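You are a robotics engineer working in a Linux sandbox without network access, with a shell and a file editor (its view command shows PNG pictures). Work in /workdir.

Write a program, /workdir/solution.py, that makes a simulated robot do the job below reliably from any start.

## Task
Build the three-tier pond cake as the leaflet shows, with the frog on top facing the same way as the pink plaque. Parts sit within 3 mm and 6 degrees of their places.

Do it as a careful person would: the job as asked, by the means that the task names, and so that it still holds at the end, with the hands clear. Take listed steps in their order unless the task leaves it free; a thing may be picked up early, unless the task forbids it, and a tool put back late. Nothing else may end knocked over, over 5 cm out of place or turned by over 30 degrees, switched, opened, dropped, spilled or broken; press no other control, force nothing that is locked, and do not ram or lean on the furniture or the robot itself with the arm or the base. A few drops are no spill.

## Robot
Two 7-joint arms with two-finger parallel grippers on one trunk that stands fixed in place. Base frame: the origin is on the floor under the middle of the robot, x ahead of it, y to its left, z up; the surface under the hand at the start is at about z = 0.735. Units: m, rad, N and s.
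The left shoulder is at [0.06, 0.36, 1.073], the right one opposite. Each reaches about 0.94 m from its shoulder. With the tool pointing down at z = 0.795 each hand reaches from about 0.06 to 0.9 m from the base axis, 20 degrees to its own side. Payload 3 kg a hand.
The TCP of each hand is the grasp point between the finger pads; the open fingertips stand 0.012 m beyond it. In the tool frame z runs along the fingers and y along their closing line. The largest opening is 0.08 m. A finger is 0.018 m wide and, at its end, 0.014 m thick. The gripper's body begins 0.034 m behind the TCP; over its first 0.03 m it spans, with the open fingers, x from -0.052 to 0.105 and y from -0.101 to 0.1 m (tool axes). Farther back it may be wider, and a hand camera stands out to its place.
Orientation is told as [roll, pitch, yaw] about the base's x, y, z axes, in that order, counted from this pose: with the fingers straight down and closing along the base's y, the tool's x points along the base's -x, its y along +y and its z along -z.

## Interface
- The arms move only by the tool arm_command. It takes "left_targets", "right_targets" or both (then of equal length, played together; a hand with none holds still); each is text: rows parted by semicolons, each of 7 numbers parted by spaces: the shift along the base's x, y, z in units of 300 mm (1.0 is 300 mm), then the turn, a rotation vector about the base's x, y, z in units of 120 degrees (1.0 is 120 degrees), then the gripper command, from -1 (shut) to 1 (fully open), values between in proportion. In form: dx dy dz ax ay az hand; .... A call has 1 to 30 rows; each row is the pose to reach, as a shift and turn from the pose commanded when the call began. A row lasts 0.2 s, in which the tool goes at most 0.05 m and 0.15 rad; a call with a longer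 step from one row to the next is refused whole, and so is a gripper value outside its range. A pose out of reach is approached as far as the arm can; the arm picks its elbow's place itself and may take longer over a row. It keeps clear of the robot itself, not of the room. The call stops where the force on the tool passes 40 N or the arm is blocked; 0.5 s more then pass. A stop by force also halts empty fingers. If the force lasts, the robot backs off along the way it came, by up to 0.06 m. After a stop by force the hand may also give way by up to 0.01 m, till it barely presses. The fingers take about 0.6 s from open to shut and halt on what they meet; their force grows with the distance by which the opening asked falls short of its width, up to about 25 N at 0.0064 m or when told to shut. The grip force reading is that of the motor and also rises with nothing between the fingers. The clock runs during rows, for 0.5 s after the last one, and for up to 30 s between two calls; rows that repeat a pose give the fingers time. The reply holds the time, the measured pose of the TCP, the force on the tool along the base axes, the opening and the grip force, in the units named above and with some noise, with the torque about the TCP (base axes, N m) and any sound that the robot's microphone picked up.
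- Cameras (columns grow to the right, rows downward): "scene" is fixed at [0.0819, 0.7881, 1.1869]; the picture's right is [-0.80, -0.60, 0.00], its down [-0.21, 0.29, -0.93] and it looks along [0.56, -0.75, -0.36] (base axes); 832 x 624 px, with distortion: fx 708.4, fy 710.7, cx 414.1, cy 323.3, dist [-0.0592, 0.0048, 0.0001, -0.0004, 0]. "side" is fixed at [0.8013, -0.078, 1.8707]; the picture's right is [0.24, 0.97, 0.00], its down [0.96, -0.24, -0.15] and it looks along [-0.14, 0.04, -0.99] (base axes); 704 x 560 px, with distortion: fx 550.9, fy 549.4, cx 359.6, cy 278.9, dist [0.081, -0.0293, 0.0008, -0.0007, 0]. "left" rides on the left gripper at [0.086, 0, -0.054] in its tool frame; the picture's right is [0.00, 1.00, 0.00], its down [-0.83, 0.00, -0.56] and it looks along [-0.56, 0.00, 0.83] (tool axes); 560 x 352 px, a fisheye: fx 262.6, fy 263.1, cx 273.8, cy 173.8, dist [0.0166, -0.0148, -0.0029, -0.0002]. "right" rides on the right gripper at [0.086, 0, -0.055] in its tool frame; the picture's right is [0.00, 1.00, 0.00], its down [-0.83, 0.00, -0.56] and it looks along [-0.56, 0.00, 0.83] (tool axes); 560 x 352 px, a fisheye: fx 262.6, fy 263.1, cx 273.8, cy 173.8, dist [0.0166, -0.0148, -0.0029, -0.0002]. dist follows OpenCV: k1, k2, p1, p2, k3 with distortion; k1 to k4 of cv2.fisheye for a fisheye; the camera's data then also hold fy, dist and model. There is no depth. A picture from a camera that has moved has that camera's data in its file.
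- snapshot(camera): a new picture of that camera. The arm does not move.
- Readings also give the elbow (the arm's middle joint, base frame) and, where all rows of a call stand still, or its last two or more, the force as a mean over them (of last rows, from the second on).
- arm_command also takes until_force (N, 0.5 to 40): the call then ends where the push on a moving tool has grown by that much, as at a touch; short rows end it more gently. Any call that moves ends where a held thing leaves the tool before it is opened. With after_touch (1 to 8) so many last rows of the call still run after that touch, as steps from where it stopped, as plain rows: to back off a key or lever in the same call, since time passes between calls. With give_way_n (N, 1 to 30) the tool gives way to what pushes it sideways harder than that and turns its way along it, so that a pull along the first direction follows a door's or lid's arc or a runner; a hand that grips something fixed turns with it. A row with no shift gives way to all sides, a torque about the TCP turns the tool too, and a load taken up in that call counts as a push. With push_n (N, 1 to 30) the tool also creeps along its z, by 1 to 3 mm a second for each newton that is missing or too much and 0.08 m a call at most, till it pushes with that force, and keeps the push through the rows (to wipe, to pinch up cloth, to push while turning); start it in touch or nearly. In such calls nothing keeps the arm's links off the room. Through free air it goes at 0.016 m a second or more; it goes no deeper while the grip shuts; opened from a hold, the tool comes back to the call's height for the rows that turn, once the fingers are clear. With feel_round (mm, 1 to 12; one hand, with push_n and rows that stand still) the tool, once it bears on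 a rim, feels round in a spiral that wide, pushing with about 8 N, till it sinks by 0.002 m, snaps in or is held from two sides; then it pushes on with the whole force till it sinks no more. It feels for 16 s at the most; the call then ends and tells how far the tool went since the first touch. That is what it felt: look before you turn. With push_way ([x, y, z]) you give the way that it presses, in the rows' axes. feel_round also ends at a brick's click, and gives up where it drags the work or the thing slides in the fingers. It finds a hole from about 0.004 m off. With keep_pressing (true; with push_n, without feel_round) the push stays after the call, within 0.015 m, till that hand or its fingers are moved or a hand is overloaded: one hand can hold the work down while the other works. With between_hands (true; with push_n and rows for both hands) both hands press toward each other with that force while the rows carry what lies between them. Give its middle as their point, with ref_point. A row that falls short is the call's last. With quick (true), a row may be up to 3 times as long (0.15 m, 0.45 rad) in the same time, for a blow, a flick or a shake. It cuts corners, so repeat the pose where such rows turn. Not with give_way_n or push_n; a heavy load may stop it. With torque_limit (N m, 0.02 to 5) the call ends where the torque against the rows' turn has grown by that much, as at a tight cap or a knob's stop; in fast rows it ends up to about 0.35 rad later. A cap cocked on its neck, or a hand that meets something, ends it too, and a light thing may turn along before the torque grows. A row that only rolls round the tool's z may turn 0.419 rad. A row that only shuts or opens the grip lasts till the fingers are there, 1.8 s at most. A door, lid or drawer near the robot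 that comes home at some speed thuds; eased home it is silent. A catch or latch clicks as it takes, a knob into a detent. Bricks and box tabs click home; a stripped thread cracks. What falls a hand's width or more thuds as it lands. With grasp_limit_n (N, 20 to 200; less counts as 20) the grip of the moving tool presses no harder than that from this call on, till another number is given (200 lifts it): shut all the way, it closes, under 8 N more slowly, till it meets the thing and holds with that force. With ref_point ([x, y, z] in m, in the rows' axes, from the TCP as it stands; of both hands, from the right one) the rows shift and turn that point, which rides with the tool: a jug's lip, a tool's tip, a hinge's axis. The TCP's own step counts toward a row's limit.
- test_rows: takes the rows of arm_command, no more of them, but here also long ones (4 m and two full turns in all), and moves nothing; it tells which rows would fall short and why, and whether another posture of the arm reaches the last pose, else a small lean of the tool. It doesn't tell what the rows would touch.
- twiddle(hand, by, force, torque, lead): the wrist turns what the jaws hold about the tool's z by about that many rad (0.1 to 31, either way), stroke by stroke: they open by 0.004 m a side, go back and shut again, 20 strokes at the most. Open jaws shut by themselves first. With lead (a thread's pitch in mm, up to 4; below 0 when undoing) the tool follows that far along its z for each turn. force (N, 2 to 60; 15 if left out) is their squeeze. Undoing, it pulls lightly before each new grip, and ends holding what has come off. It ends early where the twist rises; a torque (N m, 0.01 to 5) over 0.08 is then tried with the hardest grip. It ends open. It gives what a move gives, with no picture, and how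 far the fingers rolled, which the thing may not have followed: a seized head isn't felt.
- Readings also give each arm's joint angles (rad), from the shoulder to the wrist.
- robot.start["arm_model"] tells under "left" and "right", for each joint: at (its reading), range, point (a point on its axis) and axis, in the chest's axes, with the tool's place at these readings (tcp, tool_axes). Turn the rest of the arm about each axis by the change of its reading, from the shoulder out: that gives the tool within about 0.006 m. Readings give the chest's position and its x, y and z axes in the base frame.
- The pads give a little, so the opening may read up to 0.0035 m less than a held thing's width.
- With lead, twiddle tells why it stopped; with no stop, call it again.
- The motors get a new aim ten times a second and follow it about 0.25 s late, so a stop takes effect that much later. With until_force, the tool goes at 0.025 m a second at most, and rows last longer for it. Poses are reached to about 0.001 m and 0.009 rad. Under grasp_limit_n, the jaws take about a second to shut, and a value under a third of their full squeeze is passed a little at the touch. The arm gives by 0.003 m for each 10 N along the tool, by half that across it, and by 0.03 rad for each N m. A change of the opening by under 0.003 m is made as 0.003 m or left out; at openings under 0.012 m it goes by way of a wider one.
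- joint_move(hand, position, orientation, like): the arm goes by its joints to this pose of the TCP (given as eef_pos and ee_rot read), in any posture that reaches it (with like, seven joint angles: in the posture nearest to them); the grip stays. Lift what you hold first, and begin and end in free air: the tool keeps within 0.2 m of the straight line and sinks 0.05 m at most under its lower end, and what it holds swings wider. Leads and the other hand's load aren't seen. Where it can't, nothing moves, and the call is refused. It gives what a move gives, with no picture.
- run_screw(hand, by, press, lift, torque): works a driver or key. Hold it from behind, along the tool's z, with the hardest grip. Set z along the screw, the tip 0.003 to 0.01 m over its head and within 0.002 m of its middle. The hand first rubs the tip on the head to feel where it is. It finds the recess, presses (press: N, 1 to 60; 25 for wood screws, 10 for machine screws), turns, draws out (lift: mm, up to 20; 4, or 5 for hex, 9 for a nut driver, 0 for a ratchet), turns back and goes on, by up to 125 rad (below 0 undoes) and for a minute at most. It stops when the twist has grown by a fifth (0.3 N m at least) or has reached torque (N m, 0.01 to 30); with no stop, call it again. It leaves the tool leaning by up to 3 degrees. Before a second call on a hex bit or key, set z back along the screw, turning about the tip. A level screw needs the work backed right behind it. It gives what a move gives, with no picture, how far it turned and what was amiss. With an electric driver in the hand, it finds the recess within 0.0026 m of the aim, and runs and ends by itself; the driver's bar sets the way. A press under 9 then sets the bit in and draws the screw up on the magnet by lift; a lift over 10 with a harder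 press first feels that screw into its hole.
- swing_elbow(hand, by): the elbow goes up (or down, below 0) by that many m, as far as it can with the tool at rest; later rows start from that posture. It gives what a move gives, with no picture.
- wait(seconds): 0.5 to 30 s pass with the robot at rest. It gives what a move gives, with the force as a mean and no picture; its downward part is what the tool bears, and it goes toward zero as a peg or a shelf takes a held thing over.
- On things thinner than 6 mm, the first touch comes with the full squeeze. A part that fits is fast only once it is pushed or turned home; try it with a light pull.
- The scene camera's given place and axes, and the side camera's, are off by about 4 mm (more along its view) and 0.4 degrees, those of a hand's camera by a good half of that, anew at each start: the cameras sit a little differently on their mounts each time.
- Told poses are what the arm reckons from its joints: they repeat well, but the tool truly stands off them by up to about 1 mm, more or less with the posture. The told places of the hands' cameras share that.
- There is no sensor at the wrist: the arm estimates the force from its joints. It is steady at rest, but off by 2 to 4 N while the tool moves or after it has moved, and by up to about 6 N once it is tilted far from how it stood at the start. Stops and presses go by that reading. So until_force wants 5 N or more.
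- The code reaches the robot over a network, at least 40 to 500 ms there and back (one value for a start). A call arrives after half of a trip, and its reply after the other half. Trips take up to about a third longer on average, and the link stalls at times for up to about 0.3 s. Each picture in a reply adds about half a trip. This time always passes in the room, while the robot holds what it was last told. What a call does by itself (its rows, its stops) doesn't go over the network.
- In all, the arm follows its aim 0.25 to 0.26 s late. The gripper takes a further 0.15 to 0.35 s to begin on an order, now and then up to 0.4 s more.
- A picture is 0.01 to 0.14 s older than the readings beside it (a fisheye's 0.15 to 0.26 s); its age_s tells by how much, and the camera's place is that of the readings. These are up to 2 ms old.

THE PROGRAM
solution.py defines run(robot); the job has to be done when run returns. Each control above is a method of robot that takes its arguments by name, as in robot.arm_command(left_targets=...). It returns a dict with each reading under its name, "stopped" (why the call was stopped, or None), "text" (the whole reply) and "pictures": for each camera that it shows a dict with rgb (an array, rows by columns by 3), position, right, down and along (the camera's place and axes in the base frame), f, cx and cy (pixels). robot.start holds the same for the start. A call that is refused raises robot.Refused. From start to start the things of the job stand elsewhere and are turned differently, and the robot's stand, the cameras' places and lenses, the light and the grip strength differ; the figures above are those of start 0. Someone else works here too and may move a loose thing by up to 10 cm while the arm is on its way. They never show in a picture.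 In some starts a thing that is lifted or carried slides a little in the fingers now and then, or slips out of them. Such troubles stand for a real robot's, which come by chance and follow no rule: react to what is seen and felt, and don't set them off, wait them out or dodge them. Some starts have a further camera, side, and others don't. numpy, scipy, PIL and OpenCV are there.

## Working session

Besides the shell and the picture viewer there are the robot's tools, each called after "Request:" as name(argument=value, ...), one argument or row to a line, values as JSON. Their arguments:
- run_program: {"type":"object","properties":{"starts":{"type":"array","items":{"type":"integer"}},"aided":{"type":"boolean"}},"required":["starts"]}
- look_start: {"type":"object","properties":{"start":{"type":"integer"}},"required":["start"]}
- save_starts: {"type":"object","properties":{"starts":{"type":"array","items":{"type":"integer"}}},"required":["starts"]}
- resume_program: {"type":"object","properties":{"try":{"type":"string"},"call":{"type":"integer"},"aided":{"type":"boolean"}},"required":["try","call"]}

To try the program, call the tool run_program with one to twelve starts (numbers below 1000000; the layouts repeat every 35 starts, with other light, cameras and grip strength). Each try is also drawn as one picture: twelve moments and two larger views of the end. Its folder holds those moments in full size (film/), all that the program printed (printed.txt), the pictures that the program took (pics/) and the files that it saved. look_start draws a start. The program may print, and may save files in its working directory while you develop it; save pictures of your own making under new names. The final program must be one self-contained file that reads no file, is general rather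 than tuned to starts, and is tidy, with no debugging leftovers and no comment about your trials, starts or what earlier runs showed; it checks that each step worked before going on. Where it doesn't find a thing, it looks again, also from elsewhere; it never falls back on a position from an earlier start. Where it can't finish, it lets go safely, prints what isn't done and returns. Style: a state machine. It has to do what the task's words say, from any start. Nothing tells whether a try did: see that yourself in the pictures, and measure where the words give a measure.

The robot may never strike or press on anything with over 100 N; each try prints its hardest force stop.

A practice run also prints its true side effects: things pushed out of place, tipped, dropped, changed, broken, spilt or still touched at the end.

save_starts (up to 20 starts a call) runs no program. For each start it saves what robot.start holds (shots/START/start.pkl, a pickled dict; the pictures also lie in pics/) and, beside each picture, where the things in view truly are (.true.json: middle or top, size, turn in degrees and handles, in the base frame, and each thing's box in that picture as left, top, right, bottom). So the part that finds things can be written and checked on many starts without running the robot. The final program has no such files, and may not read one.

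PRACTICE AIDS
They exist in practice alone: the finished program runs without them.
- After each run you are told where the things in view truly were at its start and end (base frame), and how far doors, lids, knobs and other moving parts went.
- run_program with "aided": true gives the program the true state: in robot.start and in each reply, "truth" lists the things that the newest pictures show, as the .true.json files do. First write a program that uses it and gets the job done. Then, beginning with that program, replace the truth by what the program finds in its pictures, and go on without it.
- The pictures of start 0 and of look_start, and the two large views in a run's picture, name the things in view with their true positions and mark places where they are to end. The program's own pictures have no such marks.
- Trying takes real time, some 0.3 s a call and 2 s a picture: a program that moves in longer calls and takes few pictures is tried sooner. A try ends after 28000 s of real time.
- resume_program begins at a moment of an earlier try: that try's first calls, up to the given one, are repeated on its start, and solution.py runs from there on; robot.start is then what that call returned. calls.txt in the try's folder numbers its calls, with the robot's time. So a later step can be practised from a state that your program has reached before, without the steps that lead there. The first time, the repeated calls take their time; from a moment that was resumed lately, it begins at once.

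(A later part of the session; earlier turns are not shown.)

```bash
cd /workdir; ls -la src dev; cat src/a_base.py src/b_view.py
```

```text
dev:
total 152
drwxr-xr-x 2 agent agent 4096 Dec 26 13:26 .
drwxr-xr-x 9 agent agent 4096 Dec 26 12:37 ..
-rw-r--r-- 1 agent agent 3901 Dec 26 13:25 bench.py
-rw-r--r-- 1 agent agent 1325 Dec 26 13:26 bench2.py
-rwxr-xr-x 1 agent agent  206 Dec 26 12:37 build.sh
-rw-r--r-- 1 agent agent 2362 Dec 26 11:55 cam.py
-rw-r--r-- 1 agent agent 3283 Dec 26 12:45 collect1.py
-rw-r--r-- 1 agent agent 2963 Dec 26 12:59 common.py
-rw-r--r-- 1 agent agent 2466 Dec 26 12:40 exp_elbow.py
-rw-r--r-- 1 agent agent 2611 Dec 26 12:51 exp_model.py
-rw-r--r-- 1 agent agent 2218 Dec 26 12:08 explore_base.py
-rw-r--r-- 1 agent agent 1997 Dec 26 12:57 fitmodel.py
-rw-r--r-- 1 agent agent 1099 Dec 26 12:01 holes0.py
-rw-r--r-- 1 agent agent  665 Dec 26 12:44 joints.py
-rw-r--r-- 1 agent agent  998 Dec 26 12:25 lay.py
-rw-r--r-- 1 agent agent 2220 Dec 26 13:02 m_all.py
-rw-r--r-- 1 agent agent 1742 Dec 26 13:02 m_all2.py
-rw-r--r-- 1 agent agent 1165 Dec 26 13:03 m_all3.py
-rw-r--r-- 1 agent agent 1466 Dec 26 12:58 m_cake.py
-rw-r--r-- 1 agent agent 1187 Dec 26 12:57 m_frog.py
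-rw-r--r-- 1 agent agent 1051 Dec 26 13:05 m_leaf.py
-rw-r--r-- 1 agent agent  992 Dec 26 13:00 m_lily.py
-rw-r--r-- 1 agent agent 1257 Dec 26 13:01 m_lily2.py
-rw-r--r-- 1 agent agent 2466 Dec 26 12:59 m_parts.py
-rw-r--r-- 1 agent agent 1856 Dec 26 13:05 m_room.py
-rw-r--r-- 1 agent agent  957 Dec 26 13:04 m_rush.py
-rw-r--r-- 1 agent agent  187 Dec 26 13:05 m_rush_model.py
-rw-r--r-- 1 agent agent  558 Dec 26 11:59 mont.py
-rw-r--r-- 1 agent agent 1294 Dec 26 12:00 prof.py
-rw-r--r-- 1 agent agent 1338 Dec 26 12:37 recorder.py
-rw-r--r-- 1 agent agent 1080 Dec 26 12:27 room0.py
-rw-r--r-- 1 agent agent  494 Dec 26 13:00 show_parts.py
-rw-r--r-- 1 agent agent  420 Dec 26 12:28 t1.py
-rw-r--r-- 1 agent agent  583 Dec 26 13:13 t_bal.py
-rw-r--r-- 1 agent agent 1131 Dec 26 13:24 t_dbg.py
-rw-r--r-- 1 agent agent 1539 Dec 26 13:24 t_dbg2.py
-rw-r--r-- 1 agent agent  812 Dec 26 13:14 t_room.py
-rw-r--r-- 1 agent agent 2092 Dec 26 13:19 t_scan.py

src:
total 68
drwxr-xr-x 2 agent agent  4096 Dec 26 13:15 .
drwxr-xr-x 9 agent agent  4096 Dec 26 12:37 ..
-rw-r--r-- 1 agent agent  2501 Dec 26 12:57 a_base.py
-rw-r--r-- 1 agent agent  6477 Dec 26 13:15 b_view.py
-rw-r--r-- 1 agent agent  6016 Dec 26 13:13 c_shape.py
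-rw-r--r-- 1 agent agent  7084 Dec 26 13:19 d_fit.py
-rw-r--r-- 1 agent agent  6542 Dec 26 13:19 e_parts.py
-rw-r--r-- 1 agent agent  6768 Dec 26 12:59 f_arm.py
-rw-r--r-- 1 agent agent 12554 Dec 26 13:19 g_world.py
"""Builds the three-tier pond cake of the leaflet with two arms and their hand cameras."""
import itertools
from collections import namedtuple
from dataclasses import dataclass, field
from functools import cached_property

import cv2
import numpy as np
from scipy import ndimage
from scipy.linalg import expm
from scipy.spatial.transform import Rotation

MM = 0.001
DEG = np.pi / 180
UP = np.array([0.0, 0.0, 1.0])
TABLE_Z = 0.735
HANDS = ("left", "right")


class Trouble(Exception):
    """A step did not work out."""


# ---------------------------------------------------------------- geometry

def unit(v):
    return v / (np.linalg.norm(v, axis=-1, keepdims=True) + 1e-12)


def dot(a, b):
    return (a * b).sum(-1)


def turn(vector):
    return Rotation.from_rotvec(vector).as_matrix()


def euler(order, *angles):
    """Rotations about the turning axes, in this order, for arrays of angles."""
    angles = np.stack(np.broadcast_arrays(*angles), -1)
    return Rotation.from_euler(order, angles.reshape(-1, len(order))).as_matrix().reshape(angles.shape[:-1] + (3, 3))


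def heading(angle):
    """The level unit vector(s) at this angle from the base's x."""
    return np.stack([np.cos(angle), np.sin(angle), np.zeros_like(angle)], -1)


def wrap(angle):
    return (angle + np.pi) % (2 * np.pi) - np.pi


def frame(position=(0, 0, 0), rotation=np.eye(3)):
    """A pose, or an array of them, as 4 x 4 matrices."""
    f = np.zeros(np.broadcast_shapes(np.shape(position)[:-1], rotation.shape[:-2]) + (4, 4))
    f[..., :3, :3], f[..., :3, 3], f[..., 3, 3] = rotation, position, 1
    return f


def standing(x, y, z, yaw=0.0):
    return frame((x, y, z), turn(UP * yaw))


def apply(f, points):
    """The points (n x 3) of a frame, or of each of an array of frames, in the frame's parent."""
    return points @ np.swapaxes(f[..., :3, :3], -1, -2) + f[..., None, :3, 3]


def shifted(f, shift):
    return frame(f[..., :3, 3] + shift, f[..., :3, :3])


def at_height(f, z):
    return shifted(f, UP * (z - f[2, 3]))


def yaw_of(f):
    return np.arctan2(f[1, 0], f[0, 0])


def gap(a, b):
    """The level distance between two points."""
    return float(np.hypot(a[0] - b[0], a[1] - b[1]))


def grid(*axes):
    return np.stack(np.meshgrid(*axes, indexing="ij"), -1)


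def tool_axes(yaw, tilt, roll=0.0):
    """The tool's axes. At yaw 0 the camera is on the robot's side; a positive tilt lowers it."""
    return euler("ZYX", yaw, np.negative(tilt), roll) @ np.diag([-1.0, 1.0, -1.0])


# ---------------------------------------------------------------- pictures

# Hue from, hue to (degrees), least and greatest saturation.
COLOURS = {
    "teal": (155, 200, 0.22, 1.0),
    "white": (0, 360, 0.0, 0.33),
    "yellow": (42, 66, 0.55, 1.0),
    "pink": (310, 360, 0.18, 1.0),
    "green": (75, 150, 0.25, 1.0),
    "brown": (3, 30, 0.45, 1.0),
}


class View:
    """A picture with its camera's pose and lens."""

    def __init__(self, picture, hand, tool, opening, mount=np.eye(4)):
        axes = np.array([picture["right"], picture["down"], picture["along"]], float).T
        u, _, v = np.linalg.svd(axes)
        self.told = frame(picture["position"], u @ v)
        self.pose = self.told @ mount
        self.hand, self.tool, self.opening = hand, tool, opening
        self.rgb = np.asarray(picture["rgb"], np.uint8)
        self.focal = np.array([picture["f"], picture.get("fy", picture["f"])])
        self.centre = np.array([picture["cx"], picture["cy"]])
        self.dist = np.r_[picture.get("dist", []), np.zeros(5)][:5]
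        self.fisheye = picture.get("model") == "fisheye"
        self.grains = {}

    @property
    def eye(self):
        return self.pose[:3, 3]

    def _bend(self, t):
        k = self.dist
        if self.fisheye:
            return 1 + t * (k[0] + t * (k[1] + t * (k[2] + t * k[3])))
        return 1 + t * (k[0] + t * (k[1] + t * k[4]))

    def project(self, points, pose=None):
        pose = self.pose if pose is None else pose
        c = (points - pose[:3, 3]) @ pose[:3, :3]
        r = np.hypot(c[..., 0], c[..., 1]) + 1e-12
        angle = np.minimum(np.arctan2(r, c[..., 2]), 1.35 if self.fisheye else 0.9)
        ideal = angle if self.fisheye else np.tan(angle)
        return c[..., :2] * (ideal * self._bend(ideal ** 2) / r)[..., None] * self.focal + self.centre

    def ray(self, pixels):
        n = (np.asarray(pixels, float) - self.centre) / self.focal
        bent = ideal = np.linalg.norm(n, axis=-1, keepdims=True) + 1e-12
        for _ in range(10):
            ideal = bent / self._bend(np.minimum(ideal, 1.35) ** 2)
        angle = ideal if self.fisheye else np.arctan(ideal)
        return np.concatenate([n / bent * np.sin(angle), np.cos(angle)], -1) @ self.pose[:3, :3].T

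    def on_level(self, pixels, z):
        ray = self.ray(pixels)
        return self.eye + ray * ((z - self.eye[2]) / ray[..., 2:])

    @staticmethod
    def sample(image, pixels):
        """The image's values at these pixels (any shape of array), 0 outside it."""
        flat = np.asarray(pixels, np.float32).reshape(-1, 2)
        padded = np.zeros((-(-len(flat) // 1024) * 1024 + 1024, 2), np.float32)
        padded[:len(flat)] = flat
        values = cv2.remap(image, padded.reshape(-1, 1024, 2), None, cv2.INTER_LINEAR)
        return values.reshape((-1,) + image.shape[2:])[:len(flat)].reshape(pixels.shape[:-1] + image.shape[2:])

    @cached_property
    def valid(self):
        """1 where the picture shows the room and not the lens's rim or the own hand."""
        height, width = self.rgb.shape[:2]
        mask = np.zeros((height, width), np.uint8)
        mask[2:-2, 2:-2] = 1
        if self.fisheye:
            off = (grid(np.arange(width), np.arange(height)) - self.centre) / self.focal
            mask[np.linalg.norm(off, axis=-1).T > 1.04] = 0
        if self.tool is not None:
            for corners in hand_outline(self.opening):
                hull = cv2.convexHull(np.round(self.project(apply(self.tool, corners))).astype(np.int32))
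                cv2.fillConvexPoly(mask, hull, 0)
        return mask.astype(np.float32)

    @cached_property
    def tensor(self):
        """The structure tensor of the picture, in units of what counts as a faint edge."""
        image = cv2.GaussianBlur(np.sqrt(self.rgb.astype(np.float32) + 16), (0, 0), 0.6)
        gx, gy = cv2.Scharr(image, -1, 1, 0) / 32, cv2.Scharr(image, -1, 0, 1) / 32
        tensor = np.dstack([dot(gx, gx) - dot(gy, gy), 2 * dot(gx, gy), dot(gx, gx) + dot(gy, gy)])
        lit = (self.valid > 0) & (self.rgb.min(2) < 250)
        return tensor * self.valid[..., None] / (4 * np.percentile(tensor[..., 2][lit], 40) + 0.012)

    def grain(self, blur):
        """Each pixel's edge as a vector at twice the angle of its normal; all clear edges are equally strong."""
        if blur not in self.grains:
            self.grains[blur] = cv2.GaussianBlur(self.tensor[..., :2] / (self.tensor[..., 2:] + 1), (0, 0), blur)
        return self.grains[blur]

    @cached_property
    def busy(self):
        """How strongly edges of several directions meet round each pixel."""
        spread = cv2.GaussianBlur(self.tensor / (self.tensor[..., 2:] + 3), (0, 0), 4)
        return spread[..., 2] - np.hypot(spread[..., 0], spread[..., 1])

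    @cached_property
    def colours(self):
        """A mask for each colour, with the picture's commonest pale tint taken for grey."""
        image = cv2.GaussianBlur(self.rgb.astype(np.float32) / 255, (0, 0), 0.7)
        lit = (image.min(2) > 0.15) & (image.max(2) < 0.96) & (self.valid > 0)
        tints = np.log(image[lit][:, ::2] / image[lit][:, 1:2])
        counts, reds, blues = np.histogram2d(*tints.T, 40, [[-0.2, 0.3], [-0.3, 0.2]])
        red, blue = np.unravel_index(ndimage.gaussian_filter(counts, 1.5).argmax(), counts.shape)
        image /= np.exp([reds[red:red + 2].mean(), 0, blues[blue:blue + 2].mean()])
        hue, saturation, value = cv2.split(cv2.cvtColor(image, cv2.COLOR_RGB2HSV))
        return {name: (hue >= first) & (hue <= last) & (saturation >= least) & (saturation <= most) & (value > 0.06)
                for name, (first, last, least, most) in COLOURS.items()}

    def colour(self, name):
        return self.colours[name] * self.valid

    def shows(self, points):
        return self.sample(self.valid, self.project(points)) > 0.9


def hand_outline(opening):
    """Point sets, in the tool's frame, whose hulls cover the hand in its own camera's picture."""
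    half = opening / 2 / MM
    sets = [grid([-22, 23], [y, y + 26], [-34, -50]) for y in range(-104, 104, 26)]
    for side in (1, -1):
        y = side * half
        pad = grid([-10, 11], [y - side, y + side * 16], [13.5, -6]).reshape(-1, 3)
        root = grid([-13, 13], [y + side * 10, y + side * 28], [-20, -40]).reshape(-1, 3)
        sets += [pad, np.r_[grid([-10, 11], [y + side * 8, y + side * 17], [-4]).reshape(-1, 3), root]]
    return [s.reshape(-1, 3) * MM for s in sets]
```

```bash
cd /workdir; cat src/c_shape.py src/d_fit.py
```

```text
# ---------------------------------------------------------------- shapes

# A solid is the unit ball, cylinder or cube under a linear map. Its sizes are given in millimetres.
Solid = namedtuple("Solid", "form map weight")
ROUND = {"egg": (1, 1, 1), "drum": (1, 1, 0), "disc": (1, 1, 0), "block": (0, 0, 0)}
Outline = namedtuple("Outline", "points tangents weights")


def solid(form, middle, half, axes=np.eye(3), weight=1.0):
    return Solid(form, frame(np.multiply(middle, MM), axes * np.multiply(half, MM)), weight)


def drum(radius, low, high, at=(0, 0), weight=1.0):
    return solid("drum", (*at, (low + high) / 2), (radius, radius, (high - low) / 2), weight=weight)


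def block(x, y, z, weight=1.0):
    """A block from its ranges along the axes."""
    return solid("block", np.mean([x, y, z], 1), np.ptp([x, y, z], axis=1) / 2, weight=weight)


def disc(radius, height, at=(0, 0), weight=1.0):
    """A round mark on a level face."""
    return solid("disc", (*at, height), (radius, radius, 0.01), weight=weight)


def ring_of(count, radius, first=0.0):
    return radius * heading(first + np.arange(count) * 2 * np.pi / count)[:, :2]


def circle(count):
    angles = np.arange(count) * 2 * np.pi / count
    return heading(angles), heading(angles + np.pi / 2) * 2 * np.pi / count


def stroke(middle, direction, count):
    steps = (np.arange(count) + 0.5) * 2 / count - 1
    return middle + steps[:, None] * direction, np.tile(direction * 2 / count, (count, 1))


class Shape:
    """A union of solids, and the lines that it shows in a picture."""

    def __init__(self, solids):
        self.solids = solids
        self.maps = np.array([s.map for s in solids])
        self.half = np.linalg.norm(self.maps[:, :3, :3], axis=1)
        self.unmaps = np.linalg.inv(self.maps)
        self.round = np.array([ROUND[s.form] for s in solids])[:, None]
        self.core = np.array([1 - 0.2 * MM / half if s.form != "disc" else np.full(3, 1e-3)
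                              for s, half in zip(solids, self.half)])[:, None]
        self.rough_outlines = {}

    def hides(self, eye, points):
        """Which of the points lie behind the shape or in it, seen from the eye."""
        start = apply(self.unmaps, eye[None]) / self.core
        way = apply(self.unmaps, points) / self.core - start + 1e-9
        a, b, c = (dot(u * self.round, v) for u, v in ((way, way), (start, way), (start, start)))
        a = a + 1e-9
        square = b * b - a * (c - 1)
        root = np.sqrt(np.maximum(square, 0))
        enter = np.maximum((-b - root) / a, ((-np.sign(way) - start) / way).max(-1))
        leave = np.minimum((-b + root) / a, ((np.sign(way) - start) / way).min(-1))
        return ((square > 0) & (enter < np.minimum(leave, 1)) & (leave > 0)).any(0)

    @staticmethod
    def _lines(form, half, eye):
        """Points and tangents on the lines of a unit solid."""
        def count(size):
            return int(np.clip(size / (2.5 * MM), 2, 14 + size / (12 * MM)))

        points, tangents = circle(3 * count(half[0] + half[1]) + 4)
        if form == "egg":
            basis = np.linalg.svd(eye[None])[2][1:] * np.sqrt(max(1 - 1 / (eye @ eye), 0))
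            return [(eye / (eye @ eye) + points[:, :2] @ basis, tangents[:, :2] @ basis)]
        if form == "disc":
            return [(points, tangents)]
        if form == "block":
            axes = np.eye(3)
            return [stroke(u * axes[k - 1] + v * axes[k - 2], axes[k], count(2 * half[k]))
                    for k in range(3) for u in (-1, 1) for v in (-1, 1)]
        toward, spread = np.arctan2(eye[1], eye[0]), np.arccos(1 / max(np.hypot(eye[0], eye[1]), 1))
        return ([(points + end * UP, tangents) for end in (-1, 1)]
                + [stroke(heading(toward + side * spread), UP, count(2 * half[2])) for side in (-1, 1) if spread])

    def outline(self, eye):
        """The lines that an eye at this place in the shape's frame sees."""
        parts = [(apply(s.map, points), tangents @ s.map[:3, :3].T, np.full(len(points), s.weight))
                 for s, half, there in zip(self.solids, self.half, apply(self.unmaps, eye[None])[:, 0]) if s.weight
                 for points, tangents in self._lines(s.form, half, there)]
        points, tangents, weights = (np.concatenate(column) for column in zip(*parts))
        seen = ~self.hides(eye, points)
        return Outline(points[seen], tangents[seen], weights[seen])

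    def rough_outline(self, eye):
        """The outline for an eye in about that direction."""
        key = tuple(np.round(unit(eye) * 5).astype(int))
        if key not in self.rough_outlines:
            self.rough_outlines[key] = self.outline(unit(np.array(key, float)) * 0.25)
        return self.rough_outlines[key]

    def surface(self, spacing):
        """Points that cover the surface."""
        points = []
        for s, half in zip(self.solids, self.half):
            ticks = [np.linspace(-1, 1, int(2 * size / spacing) + 2 + is_round)
                     for size, is_round in zip(half, ROUND[s.form])]
            faces = [grid(*ticks[:k], [-1.0, 1.0], *ticks[k + 1:]).reshape(-1, 3) for k in range(3)]
            cube, is_round = np.unique(np.concatenate(faces), axis=0), np.array(ROUND[s.form], bool)
            if is_round.any():
                cube[:, is_round] = unit(cube[:, is_round]) * abs(cube[:, is_round]).max(1, keepdims=True)
            points.append(apply(s.map, cube))
        return np.concatenate(points)

    @cached_property
    def skin(self):
        return self.surface(2 * MM)

    @cached_property
    def hull(self):
        """Fewer points on the surface."""
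        points = self.surface(6 * MM)
        return points[np.unique(np.round(points / (5 * MM)), axis=0, return_index=True)[1]]

    @cached_property
    def ball(self):
        """The middle and the radius of a ball round the shape."""
        middle = (self.hull.min(0) + self.hull.max(0)) / 2
        return middle, np.linalg.norm(self.hull - middle, axis=1).max() + 3 * MM


# ---------------------------------------------------------------- fitting shapes to pictures

def slide(direction, spread):
    """A freedom of a fit: a shift of about this spread."""
    freedom = np.zeros((4, 4))
    freedom[:3, 3] = np.multiply(direction, spread)
    return freedom


def pivot(axis, point, spread):
    """A freedom of a fit: a turn of about this spread."""
    freedom = np.zeros((4, 4))
    freedom[:3, :3] = np.cross(np.eye(3), np.multiply(axis, spread))
    freedom[:3, 3] = -freedom[:3, :3] @ point
    return freedom


def slides(spreads, axes=np.eye(3)):
    return [slide(axis, spread) for axis, spread in zip(axes.T, spreads)]


def pivots(spreads, point, axes=np.eye(3)):
    return [pivot(axis, point, spread) for axis, spread in zip(axes.T, spreads)]


def motion(freedoms, amounts):
    return expm(np.tensordot(amounts, freedoms, 1))


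class Trace:
    """The lines of a shape at a pose as they lie in one view."""

    def __init__(self, view, shape, pose, cover=(), rough=False):
        eye = (view.eye - pose[:3, 3]) @ pose[:3, :3]
        outline = shape.rough_outline(eye) if rough else shape.outline(eye)
        self.view, self.points = view, apply(pose, outline.points)
        self.pixels = view.project(self.points)
        tangents = (view.project(self.points + 0.1 * outline.tangents @ pose[:3, :3].T) - self.pixels) * 10
        self.normals = unit(tangents[:, ::-1] * (1, -1))
        self.whole = np.linalg.norm(tangents, axis=1) * outline.weights
        self.lengths = self.whole * (view.sample(view.valid, self.pixels) > 0.9)
        for other in cover:
            self.lengths = self.lengths * ~other.hides(view.eye, self.points)
        self.doubled = np.c_[self.normals[:, 0] ** 2 - self.normals[:, 1] ** 2, 2 * self.normals.prod(1)]

    def moves(self, shifts):
        """The pixels by which each point moves with each of these shifts of the shape."""
        rates = (self.view.project(self.points + np.eye(3)[:, None] * MM) - self.pixels) / MM
        return (shifts.astype(np.float32) @ rates.reshape(3, -1).astype(np.float32)).reshape(len(shifts), -1, 2)

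    def agreement(self, blur, shifts=np.zeros((1, 3))):
        """The length of line that the picture bears out, for each of these shifts."""
        found = self.view.sample(self.view.grain(blur), self.pixels.astype(np.float32) + self.moves(shifts))
        return found.reshape(len(shifts), -1) @ (self.doubled * self.lengths[:, None]).ravel().astype(np.float32)

    def misses(self, reach):
        """How far across each line the picture's nearest edge lies, and how much that counts."""
        steps = np.arange(-2.5 * reach - 0.5, 2.5 * reach + 1, 0.5)
        across = self.pixels[:, None] + steps[:, None] * self.normals[:, None]
        strength = np.sqrt(np.maximum(dot(self.view.sample(self.view.tensor, across)[..., :2], self.doubled[:, None]), 0))
        before, here, after = strength[:, :-2], strength[:, 1:-1], strength[:, 2:]
        miss = steps[1:-1] + 0.25 * (before - after) / np.minimum(before + after - 2 * here, -1e-9)
        trust = ((here >= before) & (here > after)) * here ** 2 / (here ** 2 + 1) * np.exp(-0.5 * (miss / reach) ** 2)
        best = np.arange(len(trust)), trust.argmax(1)
        return np.clip(miss[best], steps[0], steps[-1]), trust[best] * self.lengths / 3

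    def rates(self, freedoms):
        """How many pixels each line moves across itself with each freedom."""
        moved = self.view.project(self.points + 0.01 * apply(np.array(freedoms), self.points))
        return dot(moved - self.pixels, self.normals).T * 100


def solve(rows, amounts):
    """The next amounts of a fit's freedoms, from (rates, misses, weights) of its traces."""
    rates, misses, weights = (np.concatenate(column) for column in zip(*rows))
    normal = rates.T @ (rates * weights[:, None]) + np.eye(len(amounts))
    return amounts + np.linalg.solve(normal, rates.T @ (weights * misses) - amounts)


def refine(views, shape, pose, freedoms, cover=(), reaches=(2.5, 2, 1.5, 1.2, 1)):
    """The pose near the given one at which the shape's lines lie best on the pictures' edges."""
    amounts = np.zeros(len(freedoms))
    for reach in reaches:
        traces = [Trace(view, shape, motion(freedoms, amounts) @ pose, cover) for view in views]
        amounts = solve([(t.rates(freedoms), *t.misses(reach)) for t in traces], amounts)
    return motion(freedoms, amounts) @ pose


Match = namedtuple("Match", "pose quality shown")


def judge(views, shape, pose, cover=(), blur=0.7):
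    """The share of the shape's lines that the pictures bear out, in their worst direction, and the share in sight."""
    traces = [Trace(view, shape, pose, cover) for view in views]
    borne = np.concatenate([dot(t.view.sample(t.view.grain(blur), t.pixels), t.doubled) for t in traces])
    directions = heading(np.arange(8) * np.pi / 8)[:, :2]
    weights = np.concatenate([t.lengths[:, None] * (t.normals @ directions.T) ** 2 for t in traces])
    return Match(pose, (borne @ weights / (weights.sum(0) + 1)).min(),
                 max(t.lengths.sum() / (t.whole.sum() + 1e-6) for t in traces))


def search(views, shape, poses, shifts, blur, rough=True):
    """Each pose moved by its best shift, with how well it fits there; the best come first."""
    found = []
    for pose in poses:
        traces = [Trace(view, shape, pose, rough=rough) for view in views]
        total = sum(t.agreement(blur, shifts) for t in traces) / (sum(t.lengths.sum() for t in traces) + 1e-6)
        found.append((total.max(), shifted(pose, shifts[total.argmax()])))
    return sorted(found, key=lambda item: -item[0])


def square(half, step, axes=np.eye(3)[:2]):
    ticks = np.arange(-round(half / step), round(half / step) + 1) * step
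    return grid(ticks, ticks).reshape(-1, 2) @ axes


def calibrate(views, shape, pose):
    """Finds how each hand's camera sits on its mount, with the pose of a shape that both cameras see."""
    loose = slides([0.005] * 2) + [pivot(UP, pose[:3, 3], 2 * DEG)]
    play = slides([0.002, 0.002, 0.003]) + pivots([0.3 * DEG] * 3, np.zeros(3))
    amounts, nearby = np.zeros(15), square(0.01, 0.001)
    for reach in (None, None, 2, 1.5, 1.2, 1, 0):
        mounts = {hand: motion(play, amounts[first:first + 6]) for hand, first in zip(HANDS, (3, 9))}
        found, rows = motion(loose, amounts[:3]) @ pose, []
        for view in views:
            view.pose = view.told @ mounts[view.hand]
            trace = Trace(view, shape, found)
            rates = np.zeros((len(trace.points), 15))
            columns = np.r_[0:3, np.arange(6) + 3 + 6 * HANDS.index(view.hand)]
            rates[:, columns] = trace.rates(loose + [-view.pose @ f @ np.linalg.inv(view.pose) for f in play])
            if reach:
                rows.append((rates, *trace.misses(reach)))
            else:
                best = trace.agreement(1.2, nearby).argmax()
                rows.append((rates, dot(trace.moves(nearby[[best]])[0], trace.normals), trace.lengths / 30))
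        amounts = solve(rows, amounts)
    return found, mounts
```

```bash
cd /workdir; cat src/e_parts.py src/f_arm.py
```

```text
# ---------------------------------------------------------------- the parts (in millimetres, z from the foot, x to the front)

def sleeves(places, height, outer, inner):
    return [mark for at in places for mark in (disc(outer, height, at), disc(inner, height - 1, at, 0.5))]


def egg_pair(x, y, z, half):
    return [solid("egg", (x, side * y, z), half) for side in (1, -1)]


def lily_shape(scale):
    petals = [solid("egg", (*(radius * scale * heading(angle))[:2], height - 3 * (1 - scale)),
                    (8.8 * scale, 3.4 * scale, 1.1), euler("ZY", angle, -rise * DEG))
              for count, first, radius, height, rise in ((10, 0, 11.4, 26.3, 32), (8, 0, 8.2, 28.8, 54), (6, 17, 4.6, 29.4, 73))
              for angle in (first + np.arange(count) * 360 / count) * DEG]
    return Shape([drum(2.25, 0, 15), drum(12.7 * scale, 15, 22, weight=0.7),
                  solid("egg", (0, 0, 29.4), np.array([3.3, 3.3, 2.3]) * scale)] + petals)


def outer_holes(*angles):
    return 88 * heading(np.array(angles) * DEG)[:, :2]


PILLAR_HOLES = ring_of(4, 42.5, 45 * DEG)
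TIER_HOLES = ring_of(4, 42)
RACK_HOLES = grid([-64, 0, 64], [-96, -32, 32, 96]).reshape(-1, 2)
PILLAR_RACK_HOLES = grid([-105], [480, 536, 592, 648]).reshape(-1, 2)
RACK_HEIGHT = 21
LEAFLET_LEAN = euler("Y", 30 * DEG)


@dataclass(eq=False)
class Kind:
    """A kind of thing. The lengths are in metres."""
    name: str
    shape: Shape
    least: float             # the quality of a fit from which it counts as seen
    colour: str = ""
    width: float = 0.0       # of its body, where it is gripped
    body: tuple = (0, 0)     # from where to where along its axis it is that wide
    grip: float = 0.0        # the TCP's place on its axis
    pin: float = 0.0         # how far it sinks into its seat
    repeat: float = 0.0      # the turn about its axis after which it looks the same; 0 where it is round
    keyed: bool = False      # whether its turn matters at its seat
    topples: bool = True
    sight: float = 0.4       # the distance up to which a picture tells how it lies


CAKE = Kind("large cake", Shape(
    [drum(126, 0, 8, weight=0.3), drum(108.9, 8, 69.6, weight=0.3), drum(104, 8, 70.5, weight=0)]
    + sleeves(PILLAR_HOLES, 71.7, 8.1, 4.8)
    + sleeves(outer_holes(0, 50, -50, 100, -100, 148, -148, 180), 71.7, 5.6, 2.4)), 0.4, "teal")
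RACKS = Kind("racks", Shape(
    [block((-86, 86), (-118, 118), (0, 20)), block((-123, -87), (459, 669), (0, 20))]
    + [block((x - 11, x + 11), (y - 11, y + 11), (0, 2), 0.2) for x, y in ((-97, 0), (97, 0), (-134, 564), (-76, 564))]
    + [disc(3.1, 20.1, at) for at in RACK_HOLES] + [disc(5.2, 20.1, at) for at in PILLAR_RACK_HOLES]), 0.4)
LEAFLET = Kind("leaflet", Shape(
    [solid("block", LEAFLET_LEAN @ (0, 0, 149) + (0, 0, 2.8), (0.3, 210, 149), LEAFLET_LEAN)]), 0.45)

PILLAR = Kind("pillar", Shape(
    [drum(4.2, 0, 15), drum(10.3, 15, 18, weight=0.6), drum(9, 18, 58, weight=0.6), drum(10, 58, 59.5, weight=0),
     disc(10.3, 61), disc(5.5, 61, weight=0.4), disc(4.2, 59.6)]),
    0.3, "white", 0.020, (0.015, 0.061), 0.045, 0.015)
BULRUSH = Kind("bulrush", Shape(
    [drum(2.2, 0, 15, weight=0.5), drum(6, 15, 15.6), drum(2, 15.6, 45.5), drum(6.3, 45.5, 72.4),
     drum(2.9, 41.6, 76.4, weight=0.5)]),
    0.3, "brown", 0.013, (0.042, 0.076), 0.061, 0.015)
PINK_LILY = Kind("pink lily", lily_shape(1), 0.2, "pink", 0.027, (0.015, 0.039), 0.032, 0.015, 180 * DEG, sight=0.21)
YELLOW_LILY = Kind("yellow lily", PINK_LILY.shape, 0.2, "yellow", 0.027, (0.015, 0.039), 0.032, 0.015, 180 * DEG, sight=0.21)
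WHITE_LILY = Kind("white lily", lily_shape(0.81), 0.14, "white", 0.022, (0.015, 0.037), 0.032, 0.015, 180 * DEG, sight=0.21)
MIDDLE_TIER = Kind("middle tier", Shape(
    [drum(65.7, 10, 14.6, weight=0.3), drum(58.3, 14.6, 56, weight=0.5), drum(11.1, 56, 90), drum(4.7, 90, 103.6)]
    + [drum(4.2, 0, 10, at, 0) for at in PILLAR_HOLES] + sleeves(TIER_HOLES, 57.4, 5.4, 2.4)),
    0.3, "white", 0.022, (0.057, 0.090), 0.080, 0.010, 90 * DEG, keyed=True, topples=False)
SMALL_TIER = Kind("small tier", Shape([drum(27.5, 0, 4, weight=0.3), drum(25.7, 4, 35.6), drum(3.6, 35.6, 51)]),
                  0.3, "pink", 0.055, (0, 0.036), 0.025, 0.015)
LILY_PAD = Kind("lily pad", Shape(
    [drum(24, 0, 2.5, weight=0), disc(25.2, 0, weight=0.5), disc(26, 14, weight=0.7), disc(24.1, 15, weight=0.7),
     disc(23.9, 3, weight=0.5), disc(4.6, 3.2)]),
    0.4, "green", 0.053, (0, 0.015), 0.015, 0.015)
FROG = Kind("frog", Shape(
    [solid("egg", (-0.3, 0, 9.8), (13.1, 13.8, 12.2)), solid("egg", (3.6, 0, 25.3), (11.6, 13.3, 7.6)),
     solid("egg", (11.3, 0, 10), (1.4, 8.4, 8.3))]
    + egg_pair(-1.5, 13.3, 5.8, (9.4, 4.6, 6.8)) + egg_pair(13.3, 11, 0.9, (4.4, 3.3, 2.8))
    + egg_pair(4.4, 7.4, 33.4, [4.7] * 3) + egg_pair(6.2, 7.4, 34, [3.9] * 3) + egg_pair(9, 7.4, 34.3, [1.7] * 3)),
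    0.3, "green", 0.029, (0, 0.038), 0.030, 0.012, 360 * DEG, keyed=True)

# The leaflet: the step, the part, what it is set on, its places on the cake and the height of its foot.
STEPS = (
    (2, PILLAR, CAKE, PILLAR_HOLES, 56),
    (3, BULRUSH, CAKE, outer_holes(148, 180, -148), 56),
    (4, PINK_LILY, CAKE, outer_holes(0, 100, -100), 56),
    (4, YELLOW_LILY, CAKE, outer_holes(50, -50), 56),
    (5, MIDDLE_TIER, CAKE, [(0, 0)], 107),
    (6, WHITE_LILY, MIDDLE_TIER, TIER_HOLES, 149),
    (7, SMALL_TIER, MIDDLE_TIER, [(0, 0)], 197),
    (8, LILY_PAD, SMALL_TIER, [(0, 0)], 233),
    (9, FROG, LILY_PAD, [(0, 0)], 236),
)


@dataclass(eq=False)
class Thing:
    kind: Kind
    pose: np.ndarray

    @property
    def middle(self):
        """The middle of its body."""
        return self.pose[:3, 3] + self.pose[:3, 2] * np.mean(self.kind.body)

    @property
    def upright(self):
        return self.pose[2, 2] > 0.7

    @property
    def lying(self):
        return abs(self.pose[2, 2]) <= 0.7

    def hides(self, eye, points):
        """Which of the points lie behind it, seen from the eye."""
        local = apply(np.linalg.inv(self.pose), np.vstack([eye, points]))
        eye, points = local[0], local[1:]
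        middle, radius = self.kind.shape.ball
        hidden = np.linalg.norm(np.cross(unit(points - eye), middle - eye), axis=1) < radius
        if hidden.any():
            hidden[hidden] = self.kind.shape.hides(eye, points[hidden])
        return hidden


@dataclass(eq=False)
class Seat:
    """A place on the cake, and the part that has been seen to sit there."""
    step: int
    kind: Kind
    carrier: Kind
    place: np.ndarray
    part: Thing = None


# ---------------------------------------------------------------- arms

# An arm is always used with its elbow up. Its six angles are then: the bearing of its plane, the rise of
# the upper arm, the dip of the forearm, and the wrist's roll, bend and twist.
SHOULDERS = {"left": np.array([0.06, 0.36, 1.073]), "right": np.array([0.06, -0.36, 1.073])}
SIDE = {"left": 1, "right": -1}
UPPER_ARM, FOREARM, WRIST_OFFSET, HAND_LENGTH = 0.3266, 0.3928, 0.088, 0.207
UPPER_KINK, FORE_KINK = 14.6 * DEG, 12.1 * DEG
TWIST_RANGE = (-3.48, 1.91)
HAND_TO_TOOL = np.array([[0.0, 0, 1], [0, 1, 0], [-1, 0, 0]])
WIDE = 0.08
Links = namedtuple("Links", "elbow wrist fore_axes flange tool")


def reach_to(hand, wrist):
    """The first three angles that put the wrist there, and its distance from the shoulder."""
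    line = wrist - SHOULDERS[hand]
    stretch = np.linalg.norm(line, axis=-1)
    slope = np.arcsin(line[..., 2] / stretch)
    rise, dip = (np.arccos(np.clip((a * a + stretch ** 2 - b * b) / (2 * a * stretch), -1, 1))
                 for a, b in ((UPPER_ARM, FOREARM), (FOREARM, UPPER_ARM)))
    return np.arctan2(line[..., 1], line[..., 0]), rise + slope, dip - slope, stretch


def angles_for(hand, tools):
    """The arm's angles at these tool frames, and whether it gets there with room to spare."""
    along, across, front = (axis[..., None, :] for axis in np.moveaxis(tools[..., :3, :3] @ HAND_TO_TOOL.T, -1, 0))
    flange = tools[..., None, :3, 3] - HAND_LENGTH * along

    def solve(twist):
        out = front * np.cos(twist)[..., None] - across * np.sin(twist)[..., None]
        hinge = np.cross(out, along)
        bearing, rise, dip, stretch = reach_to(hand, flange - WRIST_OFFSET * out)
        forearm = heading(bearing) * np.cos(dip + FORE_KINK)[..., None] - UP * np.sin(dip + FORE_KINK)[..., None]
        level = heading(bearing + np.pi / 2)
        roll = np.arctan2(dot(np.cross(level, hinge), forearm), dot(level, hinge))
        bend = np.arctan2(dot(forearm, out), dot(forearm, along))
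        return np.stack(np.broadcast_arrays(bearing, rise, dip, roll, bend, twist), -1), dot(forearm, hinge), stretch

    twists = SIDE[hand] * np.linspace(*TWIST_RANGE, 28)
    angles, skew, _ = solve(twists)
    roots = (skew[..., 1:] * skew[..., :-1] <= 0) & (angles[..., 1:, 4] > -0.6)
    best = np.where(roots, abs(angles[..., 1:, 3]), 9).argmin(-1)[..., None]
    before, after = (abs(np.take_along_axis(skew, best + k, -1)) for k in (0, 1))
    angles, _, stretch = solve(twists[best] + (twists[1] - twists[0]) * before / (before + after + 1e-12))
    angles, stretch = angles[..., 0, :], stretch[..., 0]
    roll, bend = abs(angles[..., 3]), angles[..., 4]
    return angles, (roots.any(-1) & (stretch > 0.23) & (stretch < 0.698) & (bend > -0.4) & (bend < 2.8)
                    & (roll < np.where(bend > 0.3, 2.3, 0.5)))


def links_at(hand, angles):
    bearing, rise, dip, roll, bend, twist = np.moveaxis(angles, -1, 0)
    elbow = SHOULDERS[hand] + UPPER_ARM * euler("ZY", bearing, -rise)[..., 0]
    wrist = elbow + FOREARM * euler("ZY", bearing, dip)[..., 0]
    fore_axes = euler("ZYX", bearing, dip + FORE_KINK, roll)
    flange = wrist + WRIST_OFFSET * (fore_axes @ euler("Y", bend))[..., 2]
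    axes = fore_axes @ euler("YX", bend, -twist) @ HAND_TO_TOOL
    return Links(elbow, wrist, fore_axes, flange, frame(flange + HAND_LENGTH * axes[..., 2], axes))


def joints_of(hand, angles):
    """The robot's seven joint angles for the arm's six."""
    bearing, rise, dip, roll, bend, twist = angles
    side = SIDE[hand]
    return [float(q) for q in (-side * bearing, np.pi / 2 - rise - UPPER_KINK, 0, rise + dip + UPPER_KINK + FORE_KINK,
                               -side * roll, bend, side * twist)]


class Arm:
    """An arm with its gripper and its camera."""

    def __init__(self, robot, hand):
        self.robot, self.hand = robot, hand
        self.asked = WIDE
        self.mount = np.eye(4)
        self._read(robot.start)

    def _read(self, reply):
        roll, pitch, yaw = reply[f"{self.hand}_ee_rot"]
        self.tool = frame(reply[f"{self.hand}_eef_pos"], tool_axes(yaw, -pitch, roll))
        self.opening = reply[f"{self.hand}_opening"]
        self.force = np.array(reply[f"{self.hand}_ft_force"])
        self.stopped = reply.get("stopped")

    def _way(self, tool):
        return tool[:3, 3] - self.tool[:3, 3], Rotation.from_matrix(tool[:3, :3] @ self.tool[:3, :3].T).as_rotvec()

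    def at(self, tool, shift, angle):
        way = self._way(tool)
        return np.linalg.norm(way[0]) < shift and np.linalg.norm(way[1]) < angle

    def _rows(self, tool, step=0.04, rest=0, **options):
        """Moves straight to the tool frame; False where the robot stopped on the way."""
        shift, vector = self._way(tool)
        count = min(int(max(np.linalg.norm(shift) / step, np.linalg.norm(vector) / 0.12)) + 1, 30 - rest)
        way, jaws = np.r_[shift / 0.3, vector / (120 * DEG)], np.clip(self.asked / 0.04 - 1, -1, 1)
        rows = (np.r_[way * min(k / count, 1), jaws] for k in range(1, count + rest + 1))
        text = ";".join(" ".join(f"{number:.5f}" for number in row) for row in rows)
        self._read(self.robot.arm_command(**{f"{self.hand}_targets": text}, **options))
        return not self.stopped

    def _check(self, tool):
        if self.stopped or not self.at(tool, 0.008, 0.06):
            raise Trouble(f"the {self.hand} arm did not get there: {self.stopped or 'it fell short'}")

    def go(self, tool):
        """Moves straight through free air."""
        self._rows(tool, rest=1)
        self._check(tool)

    def swing(self, tool):
        """Moves through free air by its joints."""
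        axes = Rotation.from_matrix(tool[:3, :3] @ tool_axes(0, 0))
        self._read(self.robot.joint_move(hand=self.hand, position=tool[:3, 3].tolist(),
                                         orientation=axes.as_euler("xyz").tolist(),
                                         like=joints_of(self.hand, angles_for(self.hand, tool)[0])))
        self._check(tool)

    def settle(self, tool):
        """Moves straight to the tool frame as exactly as it can."""
        for _ in range(4):
            if not self.at(tool, 0.0004, 0.008):
                self._rows(tool)
        self._check(tool)

    def feel_to(self, tool, force):
        """Moves gently toward the tool frame; False where it met something first."""
        return self._rows(tool, step=0.005, until_force=force)

    def set_jaws(self, opening):
        self.asked = opening
        self._rows(self.tool, rest=2, grasp_limit_n=20)

    def look(self):
        reply = self.robot.snapshot(camera=self.hand)
        return View(reply["pictures"][self.hand], self.hand, self.tool, self.opening, self.mount)
```

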